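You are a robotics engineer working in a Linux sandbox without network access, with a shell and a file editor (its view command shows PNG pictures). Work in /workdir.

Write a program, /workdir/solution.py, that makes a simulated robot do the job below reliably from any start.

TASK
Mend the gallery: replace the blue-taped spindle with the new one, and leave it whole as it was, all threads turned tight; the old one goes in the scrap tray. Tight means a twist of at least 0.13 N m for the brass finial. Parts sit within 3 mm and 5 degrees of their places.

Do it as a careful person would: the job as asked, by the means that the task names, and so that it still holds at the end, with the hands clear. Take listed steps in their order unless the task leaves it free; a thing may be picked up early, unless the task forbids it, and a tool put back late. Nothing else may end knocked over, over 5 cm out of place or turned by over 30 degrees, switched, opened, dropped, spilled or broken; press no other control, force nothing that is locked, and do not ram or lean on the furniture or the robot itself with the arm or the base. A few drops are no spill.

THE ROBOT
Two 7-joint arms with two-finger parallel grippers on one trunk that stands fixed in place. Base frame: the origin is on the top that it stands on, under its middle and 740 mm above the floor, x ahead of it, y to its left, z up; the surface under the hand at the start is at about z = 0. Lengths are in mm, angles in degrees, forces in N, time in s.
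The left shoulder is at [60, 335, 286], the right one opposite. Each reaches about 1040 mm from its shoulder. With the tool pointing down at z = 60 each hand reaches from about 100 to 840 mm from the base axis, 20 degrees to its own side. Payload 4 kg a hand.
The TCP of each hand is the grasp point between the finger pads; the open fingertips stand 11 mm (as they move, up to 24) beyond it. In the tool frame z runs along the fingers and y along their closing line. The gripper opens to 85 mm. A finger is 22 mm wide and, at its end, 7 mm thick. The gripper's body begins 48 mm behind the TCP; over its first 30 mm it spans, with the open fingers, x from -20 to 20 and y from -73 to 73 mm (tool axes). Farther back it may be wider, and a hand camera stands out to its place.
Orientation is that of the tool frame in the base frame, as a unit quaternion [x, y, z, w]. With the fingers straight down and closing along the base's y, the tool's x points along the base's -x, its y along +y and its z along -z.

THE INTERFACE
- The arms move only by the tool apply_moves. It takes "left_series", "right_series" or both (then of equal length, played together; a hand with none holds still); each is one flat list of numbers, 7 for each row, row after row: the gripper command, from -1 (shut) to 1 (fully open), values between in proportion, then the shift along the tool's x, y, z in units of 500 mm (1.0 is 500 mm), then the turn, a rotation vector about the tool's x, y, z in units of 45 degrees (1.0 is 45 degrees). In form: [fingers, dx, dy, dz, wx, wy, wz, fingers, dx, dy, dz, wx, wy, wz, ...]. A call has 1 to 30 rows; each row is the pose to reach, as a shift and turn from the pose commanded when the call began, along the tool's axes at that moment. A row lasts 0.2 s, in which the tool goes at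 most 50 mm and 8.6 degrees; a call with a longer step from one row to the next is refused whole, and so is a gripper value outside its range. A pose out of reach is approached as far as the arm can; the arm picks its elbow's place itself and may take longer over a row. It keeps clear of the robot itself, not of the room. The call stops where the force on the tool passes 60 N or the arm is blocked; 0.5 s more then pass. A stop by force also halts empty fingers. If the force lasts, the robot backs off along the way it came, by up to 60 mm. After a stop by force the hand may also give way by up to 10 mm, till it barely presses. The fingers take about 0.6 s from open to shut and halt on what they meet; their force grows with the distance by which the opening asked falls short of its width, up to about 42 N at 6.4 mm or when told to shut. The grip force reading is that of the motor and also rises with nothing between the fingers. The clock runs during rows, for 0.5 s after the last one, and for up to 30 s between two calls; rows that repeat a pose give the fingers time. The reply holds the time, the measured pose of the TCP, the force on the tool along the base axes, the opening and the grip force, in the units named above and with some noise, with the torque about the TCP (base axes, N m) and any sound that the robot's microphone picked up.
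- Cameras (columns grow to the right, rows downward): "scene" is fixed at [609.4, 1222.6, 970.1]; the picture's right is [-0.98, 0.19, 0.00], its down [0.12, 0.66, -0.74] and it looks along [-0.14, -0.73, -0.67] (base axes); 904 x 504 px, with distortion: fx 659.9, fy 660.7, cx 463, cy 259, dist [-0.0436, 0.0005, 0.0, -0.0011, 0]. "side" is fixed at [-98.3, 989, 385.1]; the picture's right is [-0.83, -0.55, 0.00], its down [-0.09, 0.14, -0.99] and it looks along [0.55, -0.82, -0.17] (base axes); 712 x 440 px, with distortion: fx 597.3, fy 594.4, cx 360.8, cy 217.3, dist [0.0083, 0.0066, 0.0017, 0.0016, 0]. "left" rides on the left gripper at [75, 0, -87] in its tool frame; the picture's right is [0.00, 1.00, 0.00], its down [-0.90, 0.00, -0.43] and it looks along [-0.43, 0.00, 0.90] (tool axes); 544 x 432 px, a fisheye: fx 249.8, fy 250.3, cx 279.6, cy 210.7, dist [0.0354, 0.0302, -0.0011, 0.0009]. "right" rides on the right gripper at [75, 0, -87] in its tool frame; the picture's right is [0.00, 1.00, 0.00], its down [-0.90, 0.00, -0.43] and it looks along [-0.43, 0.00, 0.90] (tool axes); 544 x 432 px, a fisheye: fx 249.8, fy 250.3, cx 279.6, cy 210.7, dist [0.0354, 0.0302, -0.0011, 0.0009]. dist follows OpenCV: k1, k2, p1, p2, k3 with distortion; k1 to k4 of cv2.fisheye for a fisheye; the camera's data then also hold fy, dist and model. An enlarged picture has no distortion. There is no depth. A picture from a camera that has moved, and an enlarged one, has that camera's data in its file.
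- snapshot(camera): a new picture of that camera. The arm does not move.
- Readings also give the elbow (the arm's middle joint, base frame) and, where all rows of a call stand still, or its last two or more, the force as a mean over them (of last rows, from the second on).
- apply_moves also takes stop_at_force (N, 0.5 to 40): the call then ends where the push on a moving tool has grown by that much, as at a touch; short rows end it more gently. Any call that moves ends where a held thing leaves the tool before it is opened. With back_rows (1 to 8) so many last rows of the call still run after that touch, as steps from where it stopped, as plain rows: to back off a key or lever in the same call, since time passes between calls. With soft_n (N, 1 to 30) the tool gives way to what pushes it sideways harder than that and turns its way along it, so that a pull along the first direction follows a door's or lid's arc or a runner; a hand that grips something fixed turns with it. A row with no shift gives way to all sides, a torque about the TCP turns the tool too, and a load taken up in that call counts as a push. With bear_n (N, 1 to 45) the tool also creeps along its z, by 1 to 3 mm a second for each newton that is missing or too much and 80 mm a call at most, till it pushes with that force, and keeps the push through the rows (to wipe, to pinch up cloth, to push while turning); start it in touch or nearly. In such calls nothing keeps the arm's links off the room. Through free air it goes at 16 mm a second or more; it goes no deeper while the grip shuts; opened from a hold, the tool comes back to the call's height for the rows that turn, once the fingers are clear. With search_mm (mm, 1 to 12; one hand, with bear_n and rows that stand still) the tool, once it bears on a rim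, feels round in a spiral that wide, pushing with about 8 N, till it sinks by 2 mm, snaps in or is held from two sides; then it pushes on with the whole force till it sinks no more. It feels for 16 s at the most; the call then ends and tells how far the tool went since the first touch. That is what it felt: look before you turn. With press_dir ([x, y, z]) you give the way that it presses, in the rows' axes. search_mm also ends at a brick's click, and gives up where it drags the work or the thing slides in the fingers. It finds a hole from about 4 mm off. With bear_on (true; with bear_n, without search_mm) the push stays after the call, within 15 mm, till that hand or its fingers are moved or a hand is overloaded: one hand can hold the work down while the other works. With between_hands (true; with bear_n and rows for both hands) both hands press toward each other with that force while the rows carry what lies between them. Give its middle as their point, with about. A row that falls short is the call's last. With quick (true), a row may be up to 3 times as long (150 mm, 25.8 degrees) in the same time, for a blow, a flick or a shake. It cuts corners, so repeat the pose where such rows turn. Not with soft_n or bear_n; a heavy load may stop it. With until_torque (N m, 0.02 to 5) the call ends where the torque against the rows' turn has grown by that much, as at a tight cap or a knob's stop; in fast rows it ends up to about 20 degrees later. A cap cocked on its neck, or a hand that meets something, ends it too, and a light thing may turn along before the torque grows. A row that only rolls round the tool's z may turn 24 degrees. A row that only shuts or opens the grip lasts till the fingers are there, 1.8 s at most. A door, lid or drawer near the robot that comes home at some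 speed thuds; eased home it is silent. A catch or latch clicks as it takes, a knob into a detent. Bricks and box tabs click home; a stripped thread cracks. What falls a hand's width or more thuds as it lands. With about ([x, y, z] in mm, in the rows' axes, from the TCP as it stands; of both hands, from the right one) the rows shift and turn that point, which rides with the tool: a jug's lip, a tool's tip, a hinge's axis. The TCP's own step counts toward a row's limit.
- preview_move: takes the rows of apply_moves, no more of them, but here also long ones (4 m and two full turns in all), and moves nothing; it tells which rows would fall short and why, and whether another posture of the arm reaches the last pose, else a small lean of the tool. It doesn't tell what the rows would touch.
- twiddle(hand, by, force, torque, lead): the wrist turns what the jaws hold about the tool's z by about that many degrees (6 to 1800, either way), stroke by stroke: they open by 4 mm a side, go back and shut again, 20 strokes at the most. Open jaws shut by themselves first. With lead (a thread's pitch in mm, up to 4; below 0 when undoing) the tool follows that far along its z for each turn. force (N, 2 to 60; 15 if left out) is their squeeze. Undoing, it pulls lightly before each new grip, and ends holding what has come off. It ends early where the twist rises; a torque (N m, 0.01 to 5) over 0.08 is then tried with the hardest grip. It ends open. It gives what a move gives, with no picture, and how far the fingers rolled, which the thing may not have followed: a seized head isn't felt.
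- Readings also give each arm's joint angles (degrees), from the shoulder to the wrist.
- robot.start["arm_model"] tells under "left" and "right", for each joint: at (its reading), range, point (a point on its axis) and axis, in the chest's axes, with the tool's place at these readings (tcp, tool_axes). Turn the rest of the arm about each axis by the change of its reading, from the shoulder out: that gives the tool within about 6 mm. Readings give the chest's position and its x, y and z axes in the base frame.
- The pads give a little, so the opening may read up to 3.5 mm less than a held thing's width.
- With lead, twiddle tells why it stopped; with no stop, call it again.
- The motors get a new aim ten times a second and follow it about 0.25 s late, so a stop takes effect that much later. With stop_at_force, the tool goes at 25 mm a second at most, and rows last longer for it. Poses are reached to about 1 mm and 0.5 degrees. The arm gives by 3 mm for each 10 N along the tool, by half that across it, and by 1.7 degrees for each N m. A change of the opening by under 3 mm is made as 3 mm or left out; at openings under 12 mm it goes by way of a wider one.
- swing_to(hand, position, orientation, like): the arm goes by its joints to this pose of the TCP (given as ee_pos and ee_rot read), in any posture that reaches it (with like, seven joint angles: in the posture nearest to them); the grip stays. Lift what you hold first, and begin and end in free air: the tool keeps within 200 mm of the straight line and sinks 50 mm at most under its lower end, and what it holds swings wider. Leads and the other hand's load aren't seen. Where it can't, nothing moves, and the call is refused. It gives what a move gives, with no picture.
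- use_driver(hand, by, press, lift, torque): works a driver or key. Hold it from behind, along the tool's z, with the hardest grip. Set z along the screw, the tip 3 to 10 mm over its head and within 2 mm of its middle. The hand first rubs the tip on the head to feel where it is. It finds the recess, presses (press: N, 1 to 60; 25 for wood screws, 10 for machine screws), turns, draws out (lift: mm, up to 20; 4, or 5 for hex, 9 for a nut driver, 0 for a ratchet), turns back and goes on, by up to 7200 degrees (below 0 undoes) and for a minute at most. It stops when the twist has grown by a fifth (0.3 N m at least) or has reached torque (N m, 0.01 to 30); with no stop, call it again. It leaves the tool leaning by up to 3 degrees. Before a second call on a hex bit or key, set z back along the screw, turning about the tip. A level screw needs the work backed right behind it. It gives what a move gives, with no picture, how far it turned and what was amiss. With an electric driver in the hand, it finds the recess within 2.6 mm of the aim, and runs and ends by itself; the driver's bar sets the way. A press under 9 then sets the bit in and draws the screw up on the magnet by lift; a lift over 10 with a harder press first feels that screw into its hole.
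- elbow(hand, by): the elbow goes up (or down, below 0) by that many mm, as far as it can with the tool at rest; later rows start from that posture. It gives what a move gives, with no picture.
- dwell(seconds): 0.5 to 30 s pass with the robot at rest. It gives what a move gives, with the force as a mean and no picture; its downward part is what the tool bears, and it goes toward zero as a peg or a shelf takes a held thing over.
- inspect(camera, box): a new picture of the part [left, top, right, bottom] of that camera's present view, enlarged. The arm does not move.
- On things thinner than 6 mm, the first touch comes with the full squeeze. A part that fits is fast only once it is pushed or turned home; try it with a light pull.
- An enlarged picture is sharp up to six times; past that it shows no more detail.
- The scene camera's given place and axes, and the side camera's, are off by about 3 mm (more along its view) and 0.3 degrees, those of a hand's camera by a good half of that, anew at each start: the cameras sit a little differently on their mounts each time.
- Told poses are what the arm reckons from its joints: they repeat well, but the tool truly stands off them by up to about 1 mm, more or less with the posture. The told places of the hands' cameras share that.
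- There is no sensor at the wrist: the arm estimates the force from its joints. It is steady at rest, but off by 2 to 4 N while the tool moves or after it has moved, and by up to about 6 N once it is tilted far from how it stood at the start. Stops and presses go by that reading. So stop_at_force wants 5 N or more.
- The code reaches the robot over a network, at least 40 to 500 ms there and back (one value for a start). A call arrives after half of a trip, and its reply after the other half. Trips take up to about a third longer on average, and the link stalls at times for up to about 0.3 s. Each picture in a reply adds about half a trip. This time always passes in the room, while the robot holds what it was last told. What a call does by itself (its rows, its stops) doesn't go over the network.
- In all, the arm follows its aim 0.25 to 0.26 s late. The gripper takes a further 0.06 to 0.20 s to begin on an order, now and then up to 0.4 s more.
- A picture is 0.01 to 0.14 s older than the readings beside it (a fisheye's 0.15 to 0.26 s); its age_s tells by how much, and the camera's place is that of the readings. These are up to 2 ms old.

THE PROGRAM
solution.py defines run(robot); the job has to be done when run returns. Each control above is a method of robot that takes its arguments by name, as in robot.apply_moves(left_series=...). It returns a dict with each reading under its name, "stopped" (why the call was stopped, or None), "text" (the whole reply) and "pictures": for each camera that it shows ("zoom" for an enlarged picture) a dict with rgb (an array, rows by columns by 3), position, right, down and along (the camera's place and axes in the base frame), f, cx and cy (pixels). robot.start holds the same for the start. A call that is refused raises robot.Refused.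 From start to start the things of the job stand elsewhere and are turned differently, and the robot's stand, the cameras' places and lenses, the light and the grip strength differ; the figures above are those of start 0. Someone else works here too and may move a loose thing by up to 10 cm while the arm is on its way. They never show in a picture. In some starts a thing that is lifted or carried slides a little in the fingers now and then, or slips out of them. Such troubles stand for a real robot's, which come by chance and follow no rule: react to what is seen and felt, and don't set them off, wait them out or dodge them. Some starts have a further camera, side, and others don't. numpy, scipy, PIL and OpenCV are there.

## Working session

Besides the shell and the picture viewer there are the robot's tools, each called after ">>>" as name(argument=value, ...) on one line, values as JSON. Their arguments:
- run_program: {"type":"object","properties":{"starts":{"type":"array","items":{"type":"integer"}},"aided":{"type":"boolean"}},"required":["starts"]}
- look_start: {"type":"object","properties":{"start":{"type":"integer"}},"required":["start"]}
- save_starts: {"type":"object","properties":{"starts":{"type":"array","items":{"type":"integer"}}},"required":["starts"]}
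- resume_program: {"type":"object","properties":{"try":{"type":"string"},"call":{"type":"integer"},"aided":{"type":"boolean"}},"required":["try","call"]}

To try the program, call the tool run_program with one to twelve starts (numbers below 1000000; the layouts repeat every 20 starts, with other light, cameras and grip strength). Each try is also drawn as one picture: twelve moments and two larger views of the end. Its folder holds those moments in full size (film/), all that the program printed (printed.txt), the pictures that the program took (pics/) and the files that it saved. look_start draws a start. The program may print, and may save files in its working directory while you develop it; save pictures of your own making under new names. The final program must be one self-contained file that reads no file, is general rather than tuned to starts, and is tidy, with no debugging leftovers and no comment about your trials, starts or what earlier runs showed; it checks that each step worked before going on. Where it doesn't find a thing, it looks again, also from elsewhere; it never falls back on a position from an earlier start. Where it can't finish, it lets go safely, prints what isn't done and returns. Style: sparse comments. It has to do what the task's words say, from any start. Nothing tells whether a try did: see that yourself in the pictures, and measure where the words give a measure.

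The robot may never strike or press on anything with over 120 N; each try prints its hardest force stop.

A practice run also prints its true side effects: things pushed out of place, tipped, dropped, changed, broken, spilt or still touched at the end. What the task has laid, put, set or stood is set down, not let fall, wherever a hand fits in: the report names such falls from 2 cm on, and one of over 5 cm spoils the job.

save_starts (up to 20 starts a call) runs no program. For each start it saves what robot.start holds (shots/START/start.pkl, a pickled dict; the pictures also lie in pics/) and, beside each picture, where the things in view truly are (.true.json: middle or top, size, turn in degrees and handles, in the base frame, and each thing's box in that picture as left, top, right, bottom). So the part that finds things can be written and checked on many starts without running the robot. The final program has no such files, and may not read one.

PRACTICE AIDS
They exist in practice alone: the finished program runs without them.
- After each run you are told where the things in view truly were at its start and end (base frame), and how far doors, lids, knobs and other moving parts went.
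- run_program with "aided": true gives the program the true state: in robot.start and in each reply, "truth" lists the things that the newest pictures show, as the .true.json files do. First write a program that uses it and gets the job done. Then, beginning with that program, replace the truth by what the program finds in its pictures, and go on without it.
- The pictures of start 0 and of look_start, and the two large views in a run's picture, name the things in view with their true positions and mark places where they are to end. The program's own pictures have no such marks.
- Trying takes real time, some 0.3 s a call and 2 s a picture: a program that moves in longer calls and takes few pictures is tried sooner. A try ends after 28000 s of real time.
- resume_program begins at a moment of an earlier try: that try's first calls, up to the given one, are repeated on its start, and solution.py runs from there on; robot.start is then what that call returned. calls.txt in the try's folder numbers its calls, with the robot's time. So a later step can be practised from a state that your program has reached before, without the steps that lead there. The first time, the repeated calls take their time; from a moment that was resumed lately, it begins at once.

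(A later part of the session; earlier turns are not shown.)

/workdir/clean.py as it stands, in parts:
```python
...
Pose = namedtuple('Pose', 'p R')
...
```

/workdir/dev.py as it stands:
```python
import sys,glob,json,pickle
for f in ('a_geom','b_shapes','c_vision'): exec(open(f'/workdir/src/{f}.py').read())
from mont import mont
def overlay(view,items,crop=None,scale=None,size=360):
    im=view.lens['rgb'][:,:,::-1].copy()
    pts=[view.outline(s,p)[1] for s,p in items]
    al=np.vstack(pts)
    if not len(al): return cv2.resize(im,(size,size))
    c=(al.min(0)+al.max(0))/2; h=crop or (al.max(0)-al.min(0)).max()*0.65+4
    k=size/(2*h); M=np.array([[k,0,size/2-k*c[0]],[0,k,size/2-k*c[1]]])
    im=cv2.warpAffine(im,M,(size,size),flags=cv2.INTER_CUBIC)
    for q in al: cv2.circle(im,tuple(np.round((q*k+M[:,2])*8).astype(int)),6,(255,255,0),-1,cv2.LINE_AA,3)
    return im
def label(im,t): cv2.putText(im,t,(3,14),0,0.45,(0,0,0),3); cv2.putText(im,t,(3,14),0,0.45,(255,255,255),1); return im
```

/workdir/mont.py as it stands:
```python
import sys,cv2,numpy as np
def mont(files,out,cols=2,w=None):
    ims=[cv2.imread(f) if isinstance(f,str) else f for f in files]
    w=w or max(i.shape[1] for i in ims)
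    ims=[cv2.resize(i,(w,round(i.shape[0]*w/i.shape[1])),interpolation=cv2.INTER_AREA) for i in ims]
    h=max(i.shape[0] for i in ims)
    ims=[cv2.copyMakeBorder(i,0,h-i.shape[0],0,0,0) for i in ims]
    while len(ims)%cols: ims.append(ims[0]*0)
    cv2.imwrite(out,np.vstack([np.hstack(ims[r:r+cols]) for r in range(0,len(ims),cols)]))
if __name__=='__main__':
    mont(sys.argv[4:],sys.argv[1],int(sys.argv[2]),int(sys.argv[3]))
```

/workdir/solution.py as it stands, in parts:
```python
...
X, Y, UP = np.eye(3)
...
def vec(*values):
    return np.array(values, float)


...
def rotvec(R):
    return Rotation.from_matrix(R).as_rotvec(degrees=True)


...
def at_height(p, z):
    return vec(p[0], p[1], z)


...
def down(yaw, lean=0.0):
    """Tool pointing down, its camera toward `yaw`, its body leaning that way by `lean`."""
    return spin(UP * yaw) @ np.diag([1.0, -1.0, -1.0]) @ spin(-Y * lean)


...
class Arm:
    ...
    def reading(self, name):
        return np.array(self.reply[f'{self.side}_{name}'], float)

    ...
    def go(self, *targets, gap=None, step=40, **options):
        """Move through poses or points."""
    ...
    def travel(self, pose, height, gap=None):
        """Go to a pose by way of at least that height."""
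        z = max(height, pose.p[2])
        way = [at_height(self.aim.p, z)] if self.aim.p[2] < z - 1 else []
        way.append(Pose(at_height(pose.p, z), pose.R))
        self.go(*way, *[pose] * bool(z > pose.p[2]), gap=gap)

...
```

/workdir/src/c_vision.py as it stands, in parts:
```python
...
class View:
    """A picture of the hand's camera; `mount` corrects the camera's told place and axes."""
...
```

```bash
cd /workdir; cat > ov.py <<'E'
from dev import *
def load(run):
    d=pickle.load(open(f'runs/{run}/dbg.pkl','rb'))
    for p in d['pics']: p['rgb']=cv2.imdecode(p['rgb'],1)
    return d
def views_of(d,f):
    V=[]
    for n,(e,a) in zip(f['pics'],f['eyes']):
        v=View(d['pics'][n],np.zeros(6)); v.eye,v.axes=e,a; V.append(v)
    return V
def tiles(run,sel,size=330,d=None):
    d=d or load(run); ims=[]
    for i,f in enumerate(d['fits']):
        if sel(i,f):
            for v in views_of(d,f):
                ims.append(label(overlay(v,[(globals()[f['shape']],Pose(*f['pose']))],size=size),f"{run[-7:]} {i} {f['who'][-22:]} {f['share']:.2f}"))
    return ims
if __name__=='__main__':
    run=sys.argv[1]; ids=eval(sys.argv[2]); cols=int(sys.argv[3]); size=int(sys.argv[4])
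    mont(tiles(run,lambda i,f:i in ids,size),'pics/m.png',cols,size)
E
grep -v PIC runs/016_start12/dbg.txt | grep -v "^#.*stroke" | awk '/FIT/ || /seat/ || /feel/' | cut -c1-210 | sed 's/  */ /g' | tail -n +24
```

```text
 FIT 23 park_finial/free_spot/spare_in SPINDLE [551.31 335.58 14. ] d [1.31 1.58 0. ] rot [0. 0. 0.] share 0.92
 FIT 24 park_finial/set_down/check_load FINIAL [385.81 188.46 40.37] d [ 0.8 -1.04 -0.63] rot [-0.92 -0.85 0. ] share 0.91
#49 162.8 park_finial/set_down/feel [385.3 189.8 44.5] e [-0.1 0.2 -0. ] yaw -90 [-0.7 0.4] F [-0.8, -1.2, 2.5] Mz -0.04 w 25.9 29.2 j4 123.6 stopped in row 5 (left hand): the force on the tool changed by as
 FIT 25 take_finial_off/measure_finial FINIAL [237.68 288.97 135. ] d [-1.15 -0.86 0. ] rot [0. 0. 0.] share 0.94
 FIT 26 park_finial/free_spot/spare_in SPINDLE [551.36 335.64 14. ] d [-0.12 0.16 0. ] rot [0. 0. 0.] share 0.88
 FIT 27 park_finial/set_down/check_load FINIAL [314.54 189.62 38.9 ] d [-0.02 -0.56 -0.7 ] rot [-1.19 -0.22 0. ] share 0.89
#82 287.1 park_finial/set_down/feel [314.8 189.6 44. ] e [-0.5 0.3 -0. ] yaw -90 [-0.3 1.1] F [-0.5, -0.5, 1.2] Mz 0.1 w 25.6 29.2 j4 135.3 stopped in row 5 (left hand): the force on the tool changed by as m
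 FIT 28 take_rail_off/free_spot/spare_in SPINDLE [551.14 335.17 14. ] d [1.14 1.17 0. ] rot [0. 0. 0.] share 0.88
 FIT 29 take_rail_off/take_rail RAIL [350.42 289.49 121. ] d [-0.41 -0.16 0. ] rot [0. 0. 0.24] share 0.57
 FIT 30 take_rail_off/set_down/check_load RAIL [350.21 124.78 38.7 ] d [-0.25 -0.15 -0.98] rot [ 0.02 -0.15 0.1 ] share 0.68
#100 316.2 take_rail_off/set_down/feel [362.6 124.1 23.7] e [-0.2 -0.6 -0. ] yaw -0 [0.1 0.5] F [-0.4, -0.8, 0.6] Mz -0.03 w 30.1 29.9 j4 123.3 stopped in row 5 (left hand): the force on the tool changed by as
 FIT 31 scrap_old_spindle/measure_posts POSTS [349.97 290.69 0. ] d [-0.86 1.04 0. ] rot [ 0. 0. -0.02] share 0.52
 FIT 32 scrap_old_spindle SPINDLE [328.03 290.5 23. ] d [ 0.06 -0.23 0. ] rot [0. 0. 0.] share 0.57
 FIT 33 scrap_old_spindle/find_tray/tray_in TRAY [657.44 244.59 0. ] d [-1.89 -0.27 0. ] rot [ 0. 0. -0.09] share 0.44
#124 361.5 scrap_old_spindle/feel [656.5 279.5 30.7] e [ 0.8 0.9 -0. ] yaw -87 [ 1.5 -32.9] F [-1.0, -0.2, 1.8] Mz 0.24 w 14.7 29.5 j4 71.4 stopped in row 6 (left hand): the force on the tool changed by as m
 FIT 34 put_spare_in/find_spare/spare_in SPINDLE [549.72 335.82 14. ] d [-0.07 1.09 0. ] rot [0. 0. 0.] share 0.73
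 FIT 35 put_spare_in SPINDLE [550.81 334.59 14. ] d [ 1.1 -1.23 0. ] rot [-0.52 -0.37 0. ] share 0.92
 FIT 36 put_spare_in SOCKET [328.8 289.24 31. ] d [ 0.84 -1.49 0. ] rot [0. 0. 0.] share 1.00
 FIT 37 put_spare_in/check_load SPINDLE [328.27 289.93 75.87] d [-0.22 0.14 -0.03] rot [0.39 0.14 0. ] share 0.76
#144 396.1 put_spare_in/seat/settle [329.2 288.2 133.9] e [ 0.4 -1.1 0.1] yaw 90 [-0.2 0.2] F [0.2, -0.9, 0.4] Mz 0.05 w 14.4 29.8 j4 133.2 
#145 397.4 put_spare_in/seat/settle [328.7 289.1 134.2] e [-0.1 -0.2 0.4] yaw 90 [-0.2 0.2] F [0.5, -1.1, 0.1] Mz 0.03 w 14.4 29.7 j4 133.3 
#146 398.7 put_spare_in/seat/settle [328.8 290. 133.5] e [-0. 0.7 -0.3] yaw 90 [-0.2 0.2] F [0.1, -1.7, 0.2] Mz -0.07 w 14.4 29.6 j4 133.4 
#147 400.0 put_spare_in/seat/settle [328.9 289.5 133.2] e [ 0.1 0.2 -0.6] yaw 90 [-0.4 -0.4] F [-0.2, -1.3, 0.1] Mz -0.09 w 14.4 30.5 j4 133.2 
#148 402.0 put_spare_in/seat/feel [329.2 288.9 121.8] e [ 0.4 -0.4 -0. ] yaw 90 [-0.4 -0.4] F [-0.3, -1.0, 1.4] Mz 0.02 w 14.4 30.1 j4 134.2 stopped in row 6 (left hand): the force on the tool changed by as muc
 FIT 38 put_spare_in SPINDLE [328.78 288.57 22.59] d [-0.02 -0.67 -0.41] rot [-0.43 -0.29 0. ] share 0.94
 FIT 39 put_rail_on/measure_posts POSTS [349.75 290.64 0. ] d [-0.22 -0.06 0. ] rot [ 0. 0. -0.14] share 0.45
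 FIT 40 put_rail_on/take_rail RAIL [349.81 124.28 0. ] d [-0.76 -0.37 0. ] rot [ 0. 0. -0.18] share 0.71
 FIT 41 put_rail_on/check_load RAIL [349.48 291.67 168.36] d [-0.47 0.07 2.68] rot [-0.01 1.61 -0.44] share 0.58
#168 432.0 put_rail_on/seat/settle [362.2 291. 169.9] e [0.5 0.1 0.3] yaw -1 [ 1.8 -0.2] F [0.8, -0.8, 1.6] Mz 0.13 w 30.1 29.5 j4 126.3 
#169 433.3 put_rail_on/seat/settle [361.4 290.9 169.1] e [-0.3 0. -0.5] yaw -0 [1.9 0.1] F [1.2, -0.1, 1.7] Mz 0.02 w 30.1 30.3 j4 126.7 
#170 434.6 put_rail_on/seat/settle [361.5 291.5 169.8] e [-0.2 0.6 0.2] yaw -0 [ 2.3 -0.4] F [0.3, -0.5, 0.1] Mz 0.05 w 30.1 29.8 j4 126.9 
#171 435.9 put_rail_on/seat/settle [362.3 290.7 169.7] e [ 0.6 -0.2 0.1] yaw -0 [ 1.9 -0.6] F [0.3, -0.4, 0.6] Mz 0.0 w 30.1 29.6 j4 126.4 
#172 438.1 put_rail_on/seat/feel [361.9 290.5 155.4] e [ 0.2 -0.4 -0. ] yaw -0 [ 1.7 -0.6] F [-1.2, -1.8, 2.1] Mz -0.01 w 30.1 30.2 j4 127.7 stopped in row 7 (left hand): the force on the tool changed by as muc
#173 439.5 put_rail_on/seat [362.3 290.8 169. ] e [ 0.6 -0.1 -0.5] yaw -0 [ 1.9 -0.5] F [-0.6, -0.9, 0.5] Mz 0.01 w 30.1 29.6 j4 126.5 
 FIT 42 put_rail_on/seat/check_load RAIL [348.33 290.62 148.44] d [-2. 0.16 1. ] rot [-0.11 2.38 -0.57] share 0.55
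#176 442.0 put_rail_on/seat/settle [363.1 290.6 168.8] e [ 0.3 -0.2 -0.3] yaw 1 [ 4. -0.2] F [-1.3, -0.7, 0.8] Mz -0.03 w 30.1 29.8 j4 128.2 
#177 443.3 put_rail_on/seat/settle [363. 290.6 169.3] e [ 0.2 -0.2 0.2] yaw 0 [4.5 0. ] F [-0.8, -0.1, -0.3] Mz -0.06 w 30.1 29.5 j4 128.6 
#178 444.6 put_rail_on/seat/settle [363. 290.6 169.3] e [ 0.2 -0.2 0.2] yaw 0 [ 4.5 -0.1] F [-0.5, -0.3, -0.4] Mz -0.07 w 30.1 29.4 j4 128.5 
#179 445.9 put_rail_on/seat/settle [362.6 291.3 168.9] e [-0.2 0.5 -0.2] yaw 0 [ 4.5 -0.1] F [-0.4, -0.7, -0.4] Mz -0.08 w 30.1 29.6 j4 128.7 
#180 448.9 put_rail_on/seat/feel [362.5 290.7 144.3] e [-0.3 -0.1 -0. ] yaw 0 [ 4.7 -0.1] F [-0.6, -1.7, 0.8] Mz -0.05 w 30.1 30.4 j4 131.2 stopped in row 10 (left hand): the force on the tool changed by as muc
 FIT 43 put_finial_on/measure_finial FINIAL [384.91 189.24 0. ] d [-0.76 -0.35 0. ] rot [0. 0. 0.] share 0.92
 FIT 44 put_finial_on STUD_END [462.83 290.81 121. ] d [1.08 0.66 0. ] rot [0. 0. 0.] share 0.83
 FIT 45 put_finial_on/check_load FINIAL [461.51 288.54 180.33] d [-0.25 -1.57 -0.77] rot [0.46 0.62 0. ] share 0.93
#197 479.6 put_finial_on/seat/settle [461.7 291.8 193.1] e [-0.4 -0.6 0.1] yaw 135 [ 0.5 -0.2] F [-0.4, -1.3, -0.4] Mz -0.03 w 25.9 29.2 j4 106.7 
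#198 480.9 put_finial_on/seat/settle [462.6 292.4 193.1] e [0.5 0. 0.1] yaw 135 [ 0.8 -0.7] F [-0.9, -1.3, -0.5] Mz 0.06 w 25.9 29.7 j4 106.9 
#199 482.2 put_finial_on/seat/settle [461.9 292. 192.5] e [-0.2 -0.4 -0.5] yaw 135 [ 0. -0.5] F [-0.7, -1.3, -0.8] Mz 0.01 w 25.9 30.0 j4 106.4 
#200 483.4 put_finial_on/seat/settle [462.5 292.4 193.4] e [0.4 0. 0.4] yaw 135 [ 0.8 -0.7] F [-1.3, -1.2, -0.8] Mz 0.03 w 25.9 30.2 j4 106.8 
#201 485.3 put_finial_on/seat/feel [462.6 292.2 185.1] e [ 0.5 -0.2 -0. ] yaw 135 [ 0.8 -0.7] F [-0.5, -1.8, 1.5] Mz 0.14 w 25.9 29.8 j4 107.6 stopped in row 4 (left hand): the force on the tool changed by as m
 FIT 46 put_finial_on/measure_finial FINIAL [463.28 288.82 135.06] d [ 0.45 -1.99 0.06] rot [0. 0. 0.] share 0.96
 FIT 47 put_finial_on/measure_finial FINIAL [314.76 190.32 0. ] d [-0.92 0.6 0. ] rot [0. 0. 0.] share 0.89
 FIT 48 put_finial_on STUD_END [238.94 290.11 121. ] d [ 1.2 -1.02 0. ] rot [0. 0. 0.] share 0.83
 FIT 49 put_finial_on/check_load FINIAL [237.44 290.98 180.58] d [-0.42 -0.7 -0.62] rot [0.64 0.27 0. ] share 0.91
#234 615.3 put_finial_on/seat/settle [239.2 291. 194.2] e [0.2 0.1 0.7] yaw 105 [ 0.2 -0.7] F [0.2, -1.7, 0.5] Mz -0.04 w 25.6 30.4 j4 137.3 
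#235 616.6 put_finial_on/seat/settle [239. 291.1 192.9] e [-0. 0.2 -0.6] yaw 105 [ 0.2 -0.7] F [-0.3, -2.0, 0.8] Mz -0.09 w 25.6 29.8 j4 137.4 
#236 617.8 put_finial_on/seat/settle [239. 291.1 194. ] e [-0. 0.2 0.5] yaw 105 [ 0.2 -0.7] F [-0.2, -2.1, 0.5] Mz -0.09 w 25.6 29.6 j4 137.3 
#237 619.1 put_finial_on/seat/settle [239. 291. 193.7] e [-0. 0.1 0.2] yaw 105 [-0. -0.3] F [-0.3, -1.9, 0.5] Mz -0.14 w 25.6 29.9 j4 137.1 
#238 620.7 put_finial_on/seat/feel [238.2 290.6 188.7] e [-0.8 -0.3 -0. ] yaw 105 [-0.1 -0.2] F [-1.2, -1.5, 1.8] Mz 0.05 w 25.6 29.9 j4 137.8 stopped in row 3 (left hand): the force on the tool changed by as m
#239 622.1 put_finial_on/seat [238.6 290.5 193.9] e [-0.4 -0.4 0.4] yaw 105 [-0.4 -0.5] F [-0.4, -1.1, -0.2] Mz -0.06 w 25.6 28.7 j4 136.9 
 FIT 50 put_finial_on/seat/check_load FINIAL [238.19 289.79 147.87] d [-0.04 -0.08 -0.51] rot [ 0.3 0.2 -0. ] share 0.91
#241 624.1 put_finial_on/seat/settle [238.5 290.6 193.6] e [-0.4 -0.6 -0.4] yaw 105 [-0.2 -0.8] F [-0.3, -0.9, -0.1] Mz -0.05 w 25.6 29.8 j4 137.2 
#242 625.4 put_finial_on/seat/settle [239.4 291.1 194.4] e [ 0.5 -0.1 0.4] yaw 105 [ 0.2 -0.6] F [-0.4, -1.3, -0.6] Mz -0.08 w 25.6 29.5 j4 137.3 
#243 626.7 put_finial_on/seat/settle [238.8 292.1 194.2] e [-0.1 0.9 0.2] yaw 105 [ 0.6 -1.1] F [-0.5, -1.6, -0.7] Mz -0.08 w 25.6 30.3 j4 137.6 
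#244 628.0 put_finial_on/seat/settle [238.6 290.4 194.1] e [-0.3 -0.8 0.1] yaw 105 [-0. -1.] F [0.1, -1.4, -0.7] Mz -0.03 w 25.6 29.6 j4 137.3 
#245 629.9 put_finial_on/seat/feel [238.9 290.3 185.7] e [ 0. -0.9 -0. ] yaw 105 [-0. -1.] F [-1.1, -2.2, 1.2] Mz 0.08 w 25.6 29.6 j4 138.3 stopped in row 4 (left hand): the force on the tool changed by as muc
 FIT 51 put_finial_on/measure_finial FINIAL [238.67 290.2 135. ] d [-0.28 0.1 -0. ] rot [0. 0. 0.] share 0.88
```

View /workdir/runs/016_start12/film.png

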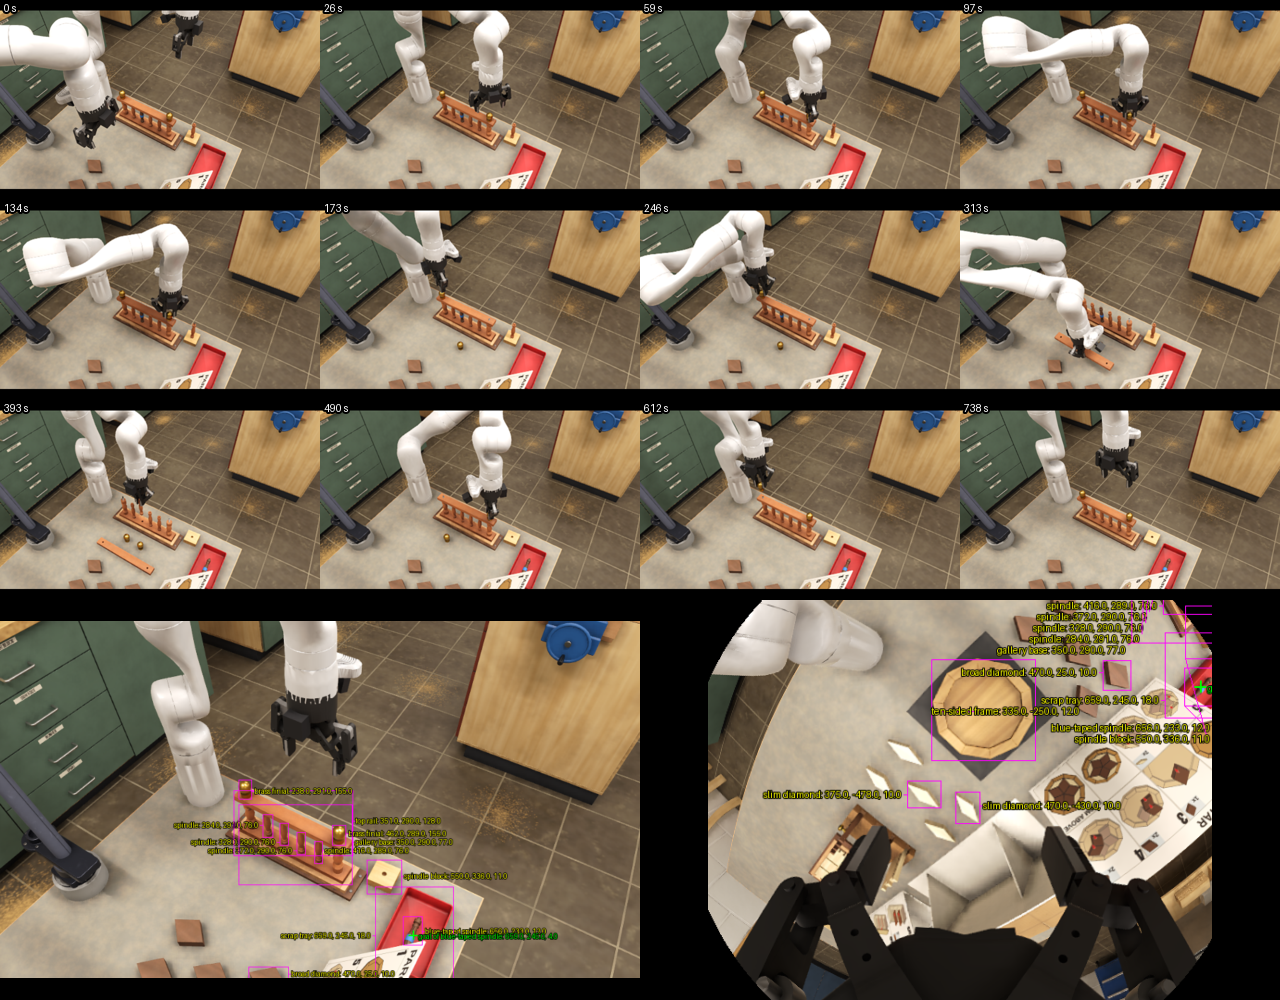

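```bash
cd /workdir; python3 ov.py 016_start12 "[29,30,31,32,36,37,38,41,42,44,45]" 5 400; grep -E "PIC.*(rail|posts)" runs/016_start12/dbg.txt | grep -o -E "^#[0-9]+ PIC [0-9]+ [a-z]+ [a-z_/]+|\('top rail[^)]*\)" | paste -s -d' ' | sed 's/ #/\n#/g'; echo; grep -v PIC runs/016_start1/dbg.txt | awk '/put_rail/ && (/FIT/ || /feel/)' | cut -c1-170 | sed 's/  */ /g' | head -14;  grep -E "PIC.*(rail|posts)" runs/016_start1/dbg.txt | grep -o -E "^#[0-9]+ PIC [0-9]+ [a-z]+ [a-z_/]+|\('top rail[^)]*\)" | paste -s -d' ' | sed 's/ #/\n#/g' | head -22
```

```text
#3 PIC 0 snapshot find_gallery/look_from/look ('top rail', [350.0, 290.0, 128.0], 180.0, 0)
#5 PIC 1 snapshot find_taped_slot/look_from/look ('top rail', [350.0, 290.0, 128.0], 180.0, 0)
#7 PIC 2 snapshot calibrate/look_from/look ('top rail', [350.0, 290.0, 128.0], 180.0, 0)
#9 PIC 3 snapshot calibrate/look_from/look ('top rail', [350.0, 290.0, 128.0], 180.0, 0)
#11 PIC 4 snapshot calibrate/look_from/look ('top rail', [350.0, 290.0, 128.0], 180.0, 0)
#13 PIC 5 inspect calibrate/zoom ('top rail', [350.0, 290.0, 128.0], 180.0, 0)
#15 PIC 6 inspect calibrate/zoom ('top rail', [350.0, 290.0, 128.0], 180.0, 0)
#17 PIC 7 inspect calibrate/zoom ('top rail', [350.0, 290.0, 128.0], 180.0, 0)
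#19 PIC 8 inspect calibrate/zoom ('top rail', [350.0, 290.0, 128.0], 180.0, 0)
#22 PIC 9 inspect take_finial_off/measure_finial/zoom ('top rail', [350.0, 290.0, 128.0], 180.0, 0)
#24 PIC 10 inspect take_finial_off/measure_finial/zoom ('top rail', [350.0, 290.0, 128.0], 180.0, 0)
#42 PIC 11 snapshot take_finial_off/look ('top rail', [349.0, 290.0, 128.0], -180.0, 0)
#45 PIC 12 snapshot park_finial/free_spot/look_from/look ('top rail', [349.0, 290.0, 128.0], -180.0, 0)
#47 PIC 13 inspect park_finial/set_down/check_load/zoom ('top rail', [349.0, 290.0, 128.0], -180.0, 0)
#54 PIC 14 inspect take_finial_off/measure_finial/zoom ('top rail', [349.0, 290.0, 128.0], -180.0, 0)
#56 PIC 15 inspect take_finial_off/measure_finial/zoom ('top rail', [349.0, 290.0, 128.0], -180.0, 0)
#76 PIC 16 snapshot take_finial_off/look ('top rail', [349.0, 290.0, 128.0], -180.0, 0)
#78 PIC 17 snapshot park_finial/free_spot/look_from/look ('top rail', [349.0, 290.0, 128.0], -180.0, 0)
#80 PIC 18 inspect park_finial/set_down/check_load/zoom ('top rail', [349.0, 290.0, 128.0], -180.0, 0)
#86 PIC 19 snapshot take_rail_off/free_spot/look_from/look ('top rail', [349.0, 290.0, 128.0], -180.0, 0)
#88 PIC 20 inspect take_rail_off/take_rail/rail_views/zoom ('top rail', [349.0, 290.0, 128.0], -180.0, 0)
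#89 PIC 21 inspect take_rail_off/take_rail/rail_views/zoom ('top rail', [349.0, 290.0, 128.0], -180.0, 0)
#97 PIC 22 snapshot take_rail_off/set_down/check_load/look ('top rail', [349.0, 125.0, 47.0], 180.0, 0)
#98 PIC 23 inspect take_rail_off/set_down/check_load/zoom ('top rail', [349.0, 125.0, 47.0], 180.0, 0)
#104 PIC 24 inspect scrap_old_spindle/measure_posts/zoom ('top rail', [350.0, 125.0, 7.0], 180.0, 0)
#105 PIC 25 inspect scrap_old_spindle/measure_posts/zoom ('top rail', [350.0, 125.0, 7.0], 180.0, 0)
#107 PIC 26 inspect scrap_old_spindle/zoom ('top rail', [350.0, 125.0, 7.0], 180.0, 0)
#118 PIC 27 snapshot scrap_old_spindle/find_tray/look_from/look ('top rail', [350.0, 125.0, 7.0], 180.0, 0)
#120 PIC 28 snapshot scrap_old_spindle/find_tray/look_from/look ('top rail', [350.0, 125.0, 7.0], 180.0, 0)
#122 PIC 29 snapshot scrap_old_spindle/look ('top rail', [350.0, 125.0, 7.0], 180.0, 0)
#127 PIC 30 snapshot scrap_old_spindle/look ('top rail', [350.0, 125.0, 7.0], 180.0, 0)
#130 PIC 31 snapshot put_spare_in/find_spare/look_from/look ('top rail', [350.0, 125.0, 7.0], 180.0, 0)
#132 PIC 32 inspect put_spare_in/zoom ('top rail', [350.0, 125.0, 7.0], 180.0, 0)
#142 PIC 33 inspect put_spare_in/zoom ('top rail', [350.0, 125.0, 7.0], 180.0, 0)
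#143 PIC 34 inspect put_spare_in/check_load/zoom ('top rail', [350.0, 125.0, 7.0], 180.0, 0)
#151 PIC 35 inspect put_spare_in/zoom ('top rail', [350.0, 125.0, 7.0], 180.0, 0)
#153 PIC 36 inspect put_rail_on/measure_posts/zoom ('top rail', [350.0, 125.0, 7.0], 180.0, 0)
#154 PIC 37 inspect put_rail_on/measure_posts/zoom ('top rail', [350.0, 125.0, 7.0], 180.0, 0)
#156 PIC 38 inspect put_rail_on/take_rail/rail_views/zoom ('top rail', [350.0, 125.0, 7.0], 180.0, 0)
#157 PIC 39 inspect put_rail_on/take_rail/rail_views/zoom ('top rail', [350.0, 125.0, 7.0], 180.0, 0)
#166 PIC 40 snapshot put_rail_on/check_load/look ('top rail', [350.0, 292.0, 173.0], 179.0, 0)
#167 PIC 41 inspect put_rail_on/check_load/zoom ('top rail', [350.0, 292.0, 173.0], 179.0, 0)
#174 PIC 42 snapshot put_rail_on/seat/check_load/look ('top rail', [351.0, 291.0, 154.0], 180.0, 5)
#175 PIC 43 inspect put_rail_on/seat/check_load/zoom ('top rail', [351.0, 291.0, 154.0], 180.0, 5)
#185 PIC 44 inspect put_finial_on/measure_finial/zoom ('top rail', [351.0, 291.0, 128.0], -180.0, 0)
#195 PIC 45 inspect put_finial_on/zoom ('top rail', [351.0, 291.0, 128.0], -180.0, 0)
#196 PIC 46 inspect put_finial_on/check_load/zoom ('top rail', [351.0, 291.0, 128.0], -180.0, 0)
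#217 PIC 47 inspect put_finial_on/measure_finial/zoom ('top rail', [351.0, 289.0, 128.0], 180.0, 0)
#219 PIC 48 inspect put_finial_on/measure_finial/zoom ('top rail', [351.0, 289.0, 128.0], 180.0, 0)
#222 PIC 49 inspect put_finial_on/measure_finial/zoom ('top rail', [351.0, 289.0, 128.0], 180.0, 0)
#232 PIC 50 inspect put_finial_on/zoom ('top rail', [351.0, 289.0, 128.0], 180.0, 0)
#233 PIC 51 inspect put_finial_on/check_load/zoom ('top rail', [351.0, 289.0, 128.0], 180.0, 0)
#240 PIC 52 inspect put_finial_on/seat/check_load/zoom ('top rail', [351.0, 289.0, 128.0], 180.0, 0)
#263 PIC 53 inspect put_finial_on/measure_finial/zoom ('top rail', [351.0, 290.0, 128.0], 180.0, 0)
#265 PIC 54 inspect put_finial_on/measure_finial/zoom ('top rail', [351.0, 290.0, 128.0], 180.0, 0)
#267 PIC 55 snapshot look_from/look ('top rail', [351.0, 290.0, 128.0], 180.0, 0)

 FIT 40 put_rail_on/measure_posts POSTS [349.52 290.96 0. ] d [0.6 0.2 0. ] rot [ 0. 0. -0.13] share 0.40
 FIT 41 put_rail_on/take_rail RAIL [348.77 123.26 0. ] d [-0.65 -1.45 0. ] rot [ 0. 0. -0.11] share 0.73
 FIT 42 put_rail_on/check_load RAIL [348.46 291.36 165.11] d [-0.22 0.38 -0.49] rot [-0.07 0.12 0.11] share 0.68
#171 382.7 put_rail_on/seat/feel [362.4 290.5 157. ] e [-0. -0.1 -0. ] yaw -0 [-0.1 0. ] F [-0.1, -1.0, -0.2] Mz 0.12 w 30.0 42.8 j4 126.2 stopped in row 7 (left hand):
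 FIT 43 put_rail_on/seat/check_load RAIL [348.28 290.49 150.66] d [-1.08 -0.2 1.89] rot [ 0.14 3.65 -0.04] share 0.64
#179 389.5 put_rail_on/seat/feel [361.7 290.6 166.8] e [-0.3 -0.3 -0. ] yaw -0 [ 4.4 -0.7] F [0.2, 0.1, 0.7] Mz -0.08 w 30.0 42.9 j4 129.2 stopped in row 4 (left hand): t
 FIT 44 put_rail_on/seat/check_load RAIL [350.8 290.7 148.04] d [ 1.27 -0.21 -0.36] rot [0.1 0.95 0.22] share 0.67
#187 396.7 put_rail_on/seat/feel [360.9 290.7 159.6] e [-0.9 -0.4 -0. ] yaw -0 [ 5. -0.5] F [1.5, -1.8, -1.3] Mz -0.04 w 30.0 42.9 j4 130.5 stopped in row 6 (left hand):
 FIT 45 put_rail_on/seat/check_load RAIL [348.04 291.23 151.36] d [-2.88 0.71 3.12] rot [-0.16 1.91 0.41] share 0.53
#195 403.8 put_rail_on/seat/feel [362.8 291.5 161.8] e [-0.4 0.1 -0. ] yaw -1 [ 6.7 -0.6] F [-2.7, -2.4, 0.1] Mz -0.11 w 30.0 43.1 j4 131.6 stopped in row 5 (left hand):
 FIT 46 put_rail_on/seat/check_load RAIL [350.44 292.06 148.02] d [ 0.21 -0.11 0.13] rot [-0. 0.28 -0.04] share 0.54
#203 411.3 put_rail_on/seat/feel [362.3 291.4 154.7] e [ 0.8 -0.2 -0. ] yaw -1 [ 6.4 -0.2] F [0.4, -0.1, 2.3] Mz 0.06 w 30.0 42.5 j4 132.1 stopped in row 7 (left hand): t
 FIT 47 put_rail_on/seat/check_load RAIL [348.65 292.02 148.18] d [0.07 0.3 0.68] rot [-0.01 2.22 0.2 ] share 0.54
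#211 418.4 put_rail_on/seat/feel [360.2 290.1 159. ] e [ 0.2 0.1 -0. ] yaw -1 [ 8.9 -0.2] F [0.1, -1.9, -0.9] Mz 0.04 w 30.0 42.5 j4 134.2 stopped in row 6 (left hand): 
#3 PIC 0 snapshot find_gallery/look_from/look ('top rail', [350.0, 290.0, 128.0], 180.0, 0)
#5 PIC 1 snapshot find_taped_slot/look_from/look ('top rail', [350.0, 290.0, 128.0], 180.0, 0)
#7 PIC 2 snapshot calibrate/look_from/look ('top rail', [350.0, 290.0, 128.0], 180.0, 0)
#9 PIC 3 snapshot calibrate/look_from/look ('top rail', [350.0, 290.0, 128.0], 180.0, 0)
#11 PIC 4 snapshot calibrate/look_from/look ('top rail', [350.0, 290.0, 128.0], 180.0, 0)
#13 PIC 5 inspect calibrate/zoom ('top rail', [350.0, 290.0, 128.0], 180.0, 0)
#15 PIC 6 inspect calibrate/zoom ('top rail', [350.0, 290.0, 128.0], 180.0, 0)
#17 PIC 7 inspect calibrate/zoom ('top rail', [350.0, 290.0, 128.0], 180.0, 0)
#19 PIC 8 inspect calibrate/zoom ('top rail', [350.0, 290.0, 128.0], 180.0, 0)
#22 PIC 9 inspect take_finial_off/measure_finial/zoom ('top rail', [350.0, 290.0, 128.0], 180.0, 0)
#24 PIC 10 inspect take_finial_off/measure_finial/zoom ('top rail', [350.0, 290.0, 128.0], 180.0, 0)
#42 PIC 11 snapshot take_finial_off/look ('top rail', [350.0, 289.0, 128.0], 180.0, 0)
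#45 PIC 12 snapshot park_finial/free_spot/look_from/look ('top rail', [350.0, 289.0, 128.0], 180.0, 0)
#47 PIC 13 inspect park_finial/set_down/check_load/zoom ('top rail', [350.0, 289.0, 128.0], 180.0, 0)
#54 PIC 14 inspect take_finial_off/measure_finial/zoom ('top rail', [350.0, 289.0, 128.0], 180.0, 0)
#56 PIC 15 inspect take_finial_off/measure_finial/zoom ('top rail', [350.0, 289.0, 128.0], 180.0, 0)
#76 PIC 16 snapshot take_finial_off/look ('top rail', [349.0, 290.0, 128.0], -180.0, 0)
#78 PIC 17 snapshot park_finial/free_spot/look_from/look ('top rail', [349.0, 290.0, 128.0], -180.0, 0)
#80 PIC 18 inspect park_finial/set_down/check_load/zoom ('top rail', [349.0, 290.0, 128.0], -180.0, 0)
#86 PIC 19 snapshot take_rail_off/free_spot/look_from/look ('top rail', [349.0, 290.0, 128.0], -180.0, 0)
#88 PIC 20 inspect take_rail_off/take_rail/rail_views/zoom ('top rail', [349.0, 290.0, 128.0], -180.0, 0)
#89 PIC 21 inspect take_rail_off/take_rail/rail_views/zoom ('top rail', [349.0, 290.0, 128.0], -180.0, 0)
```

View /workdir/pics/m.png

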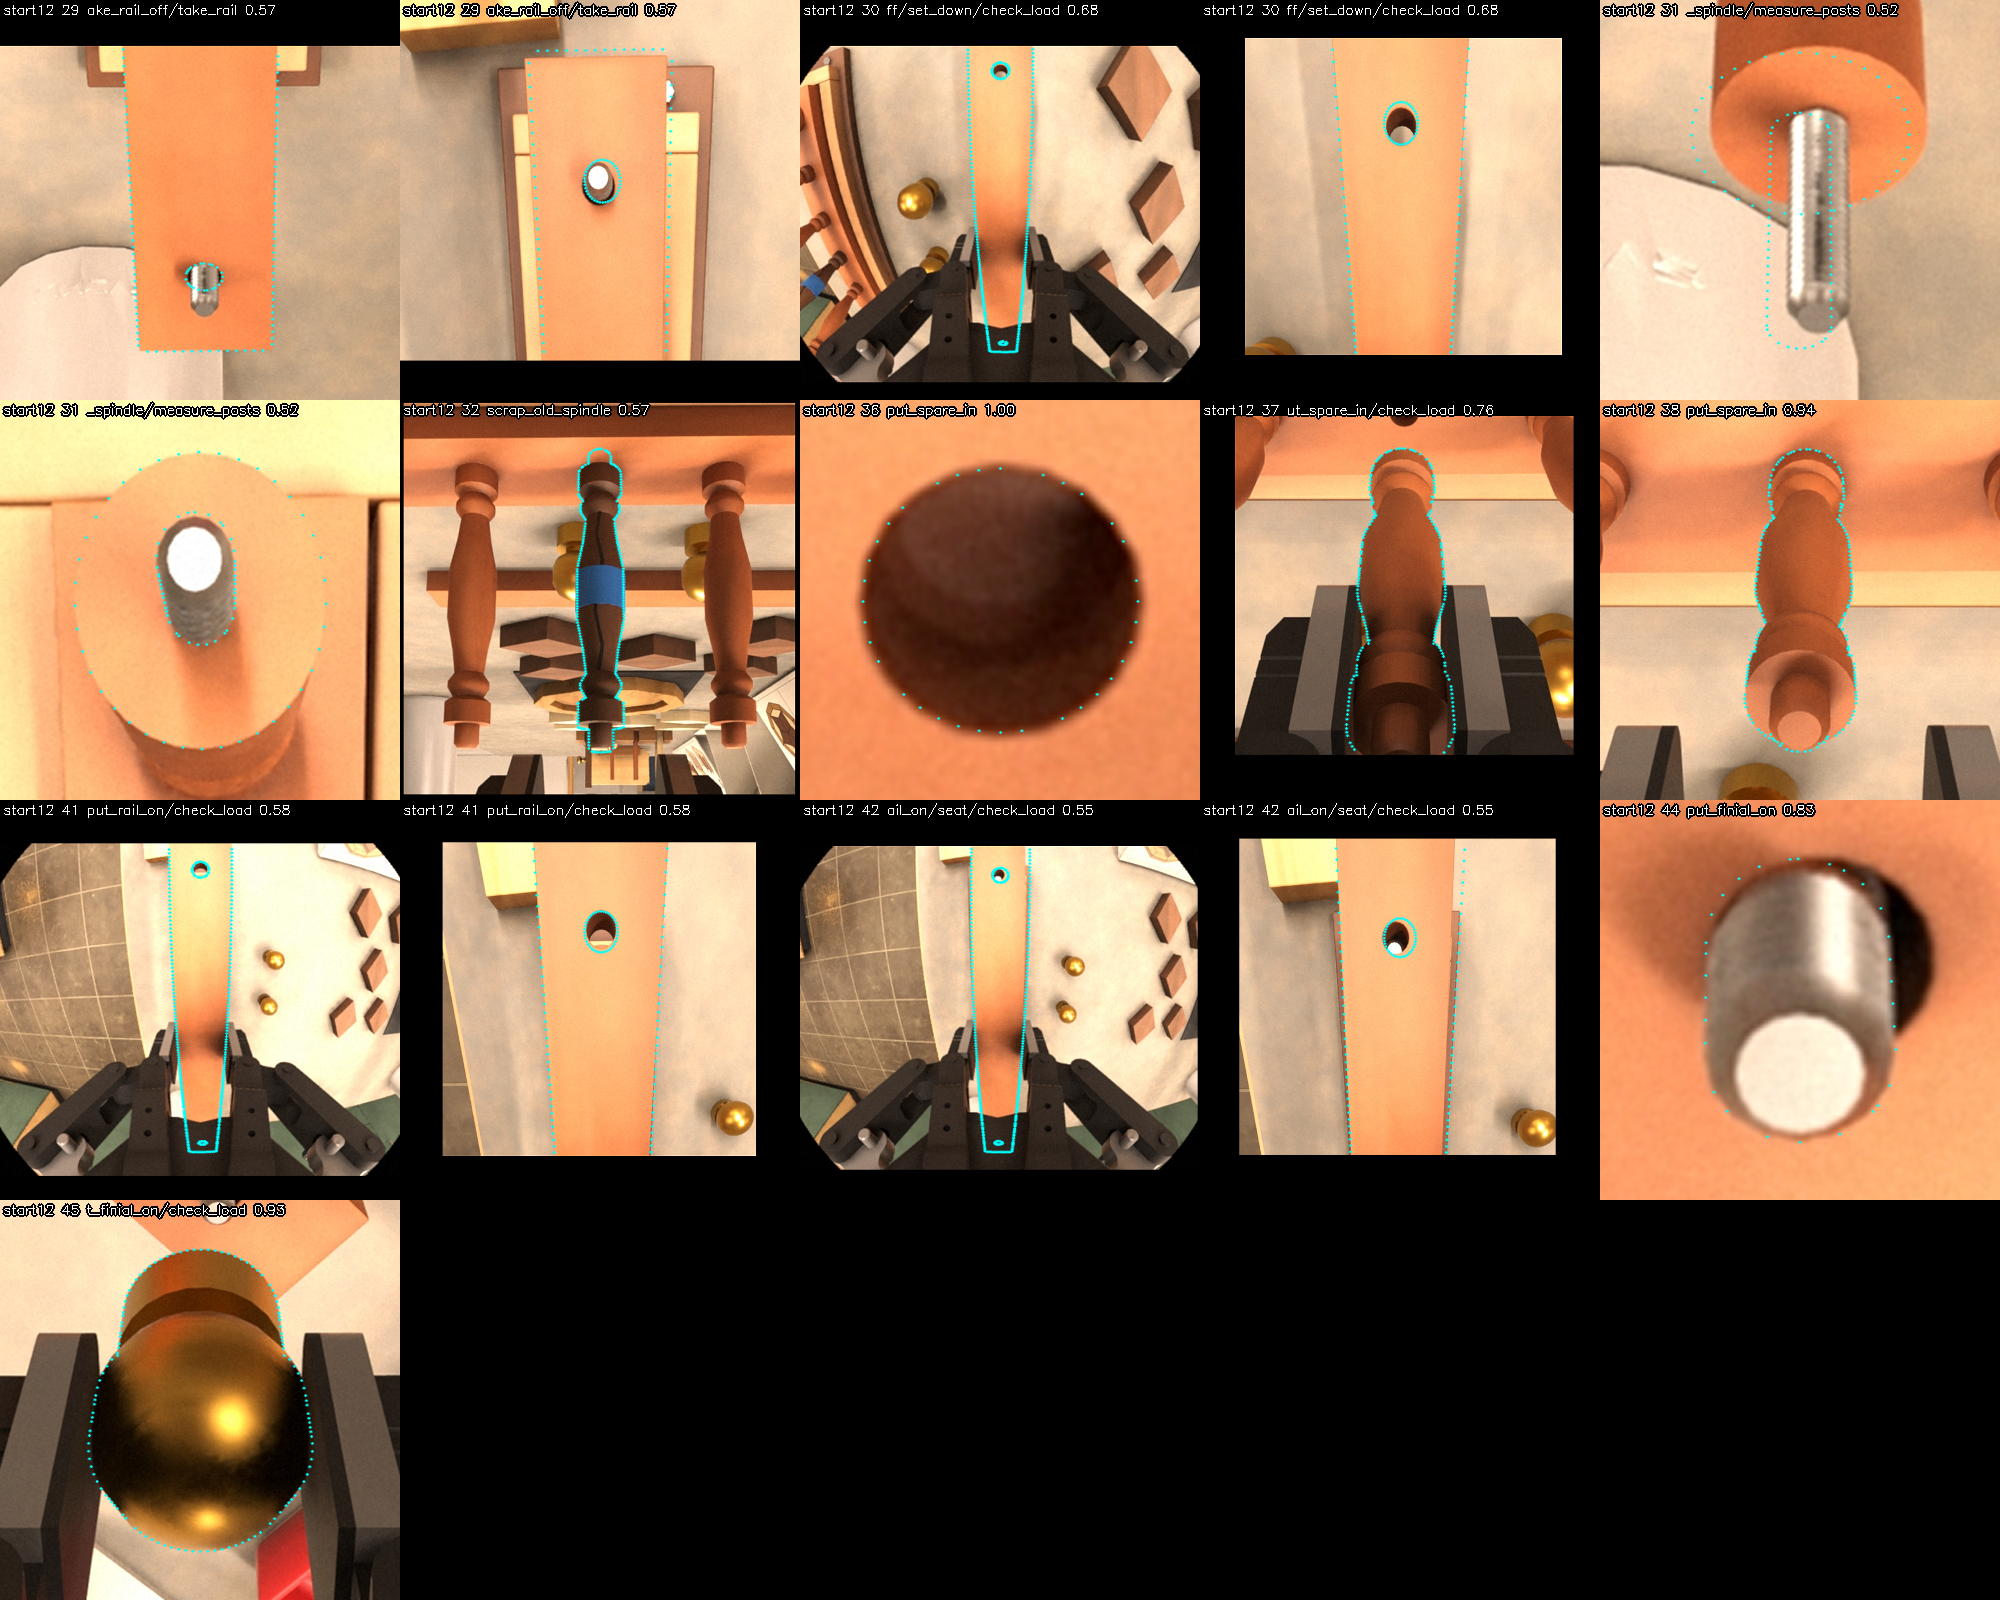

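```bash
cd /workdir; cat src/[a-d]_*.py > solution.py; cat >> solution.py <<'E'
def run(robot):
    A=Arm(robot,'left'); f=open('out.txt','w')
    o=Arm(robot,'right'); o.go(at_height(o.aim.p, 400), Pose(vec(340, -300, 400), down(135)))
    P=Pose(vec(356,290,190),down(0))
    def say(t): 
        q=A.pose; print(t,'cmd',(A.aim.p-P.p).round(2),rotvec(A.aim.R@P.R.T).round(2),'err',(q.p-A.aim.p).round(2),rotvec(q.R@A.aim.R.T).round(2),A.reading('joint angles'),file=f,flush=True)
    A.travel(P,260,40); say('arrive')
    for s in (0.5,1,3): A.reply=robot.dwell(seconds=s); say('dwell')
    for k in range(2): A.go(P); say('same')
    for a in (0.2,0.4,0.6,0.8,1,0.8,0.6,0.4,0.2,0): A.go(Pose(P.p,down(a))); say('yaw')
    for a in (0.3,0.6,0.9,1.2,0.9,0.6,0.3,0): A.go(P.p+a*X); say('x')
    for a in (0.3,0.6,0.9,1.2,0.9,0.6,0.3,0): A.go(P.p+a*Y); say('y')
    for k in range(3):
        A.go(P.p+8*UP); say('up'); A.go(P.p,step=3); say('down'); A.go(P.p-5*UP,step=3,stop_at_force=6); say('down2');A.go(P.p-10*UP,step=3,stop_at_force=6); say('down3')
E
```

```text
(no output)
```

>>> run_program(starts=[1], aided=true)

```text
start 1: the program ran to its end; ended at 56 s after 45 calls; force stops 0; side effects: none; picture: runs/017_start1/film.png
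truly, at the start (base frame, mm): spindle middle [416.0, 290.0, 76.0], turned -180.0 degrees; spindle middle [372.0, 290.0, 76.0], turned -180.0 degrees; spindle middle [483.0, 214.0, 67.0], turned -159.0 degrees; spindle middle [284.0, 290.0, 76.0], turned -180.0 degrees; top rail middle [350.0, 290.0, 128.0], turned 180.0 degrees; brass finial middle [462.0, 290.0, 155.0], turned -180.0 degrees; brass finial middle [238.0, 290.0, 155.0], turned -180.0 degrees; blue-taped spindle middle [328.0, 290.0, 76.0], turned -180.0 degrees; scrap tray top [666.0, 295.0, 4.0], turned 177.0 degrees; broad diamond middle [375.0, -22.0, 10.0], turned -86.0 degrees; broad diamond middle [280.0, 25.0, 10.0], turned -96.0 degrees; broad diamond middle [470.0, 25.0, 10.0], turned -83.0 degrees; broad diamond middle [280.0, -70.0, 10.0], turned -82.0 degrees; broad diamond middle [470.0, -70.0, 10.0], turned -99.0 degrees; spindle block middle [483.0, 214.0, 11.0], turned -159.0 degrees; gallery base middle [350.0, 290.0, 77.0], turned -180.0 degrees
truly, at the end (base frame, mm): spindle middle [416.0, 290.0, 76.0], turned -180.0 degrees; spindle middle [372.0, 290.0, 76.0], turned -180.0 degrees; spindle middle [483.0, 214.0, 67.0], turned -159.0 degrees; spindle middle [284.0, 290.0, 76.0], turned -180.0 degrees; top rail middle [350.0, 290.0, 128.0], turned 180.0 degrees; brass finial middle [462.0, 290.0, 155.0], turned -180.0 degrees; brass finial middle [238.0, 290.0, 155.0], turned -180.0 degrees; blue-taped spindle middle [328.0, 290.0, 76.0], turned -180.0 degrees; scrap tray top [666.0, 295.0, 4.0], turned 177.0 degrees; gallery base middle [350.0, 290.0, 77.0], turned -180.0 degrees; spindle block middle [483.0, 214.0, 11.0], turned -159.0 degrees; broad diamond middle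 [280.0, 25.0, 10.0], turned -96.0 degrees; broad diamond middle [470.0, 25.0, 10.0], turned -83.0 degrees; scrap tray middle [666.0, 295.0, 18.0], turned 177.0 degrees; broad diamond middle [375.0, -22.0, 10.0], turned -86.0 degrees; ten-sided frame middle [335.0, -250.0, 12.0], turned -90.0 degrees
```

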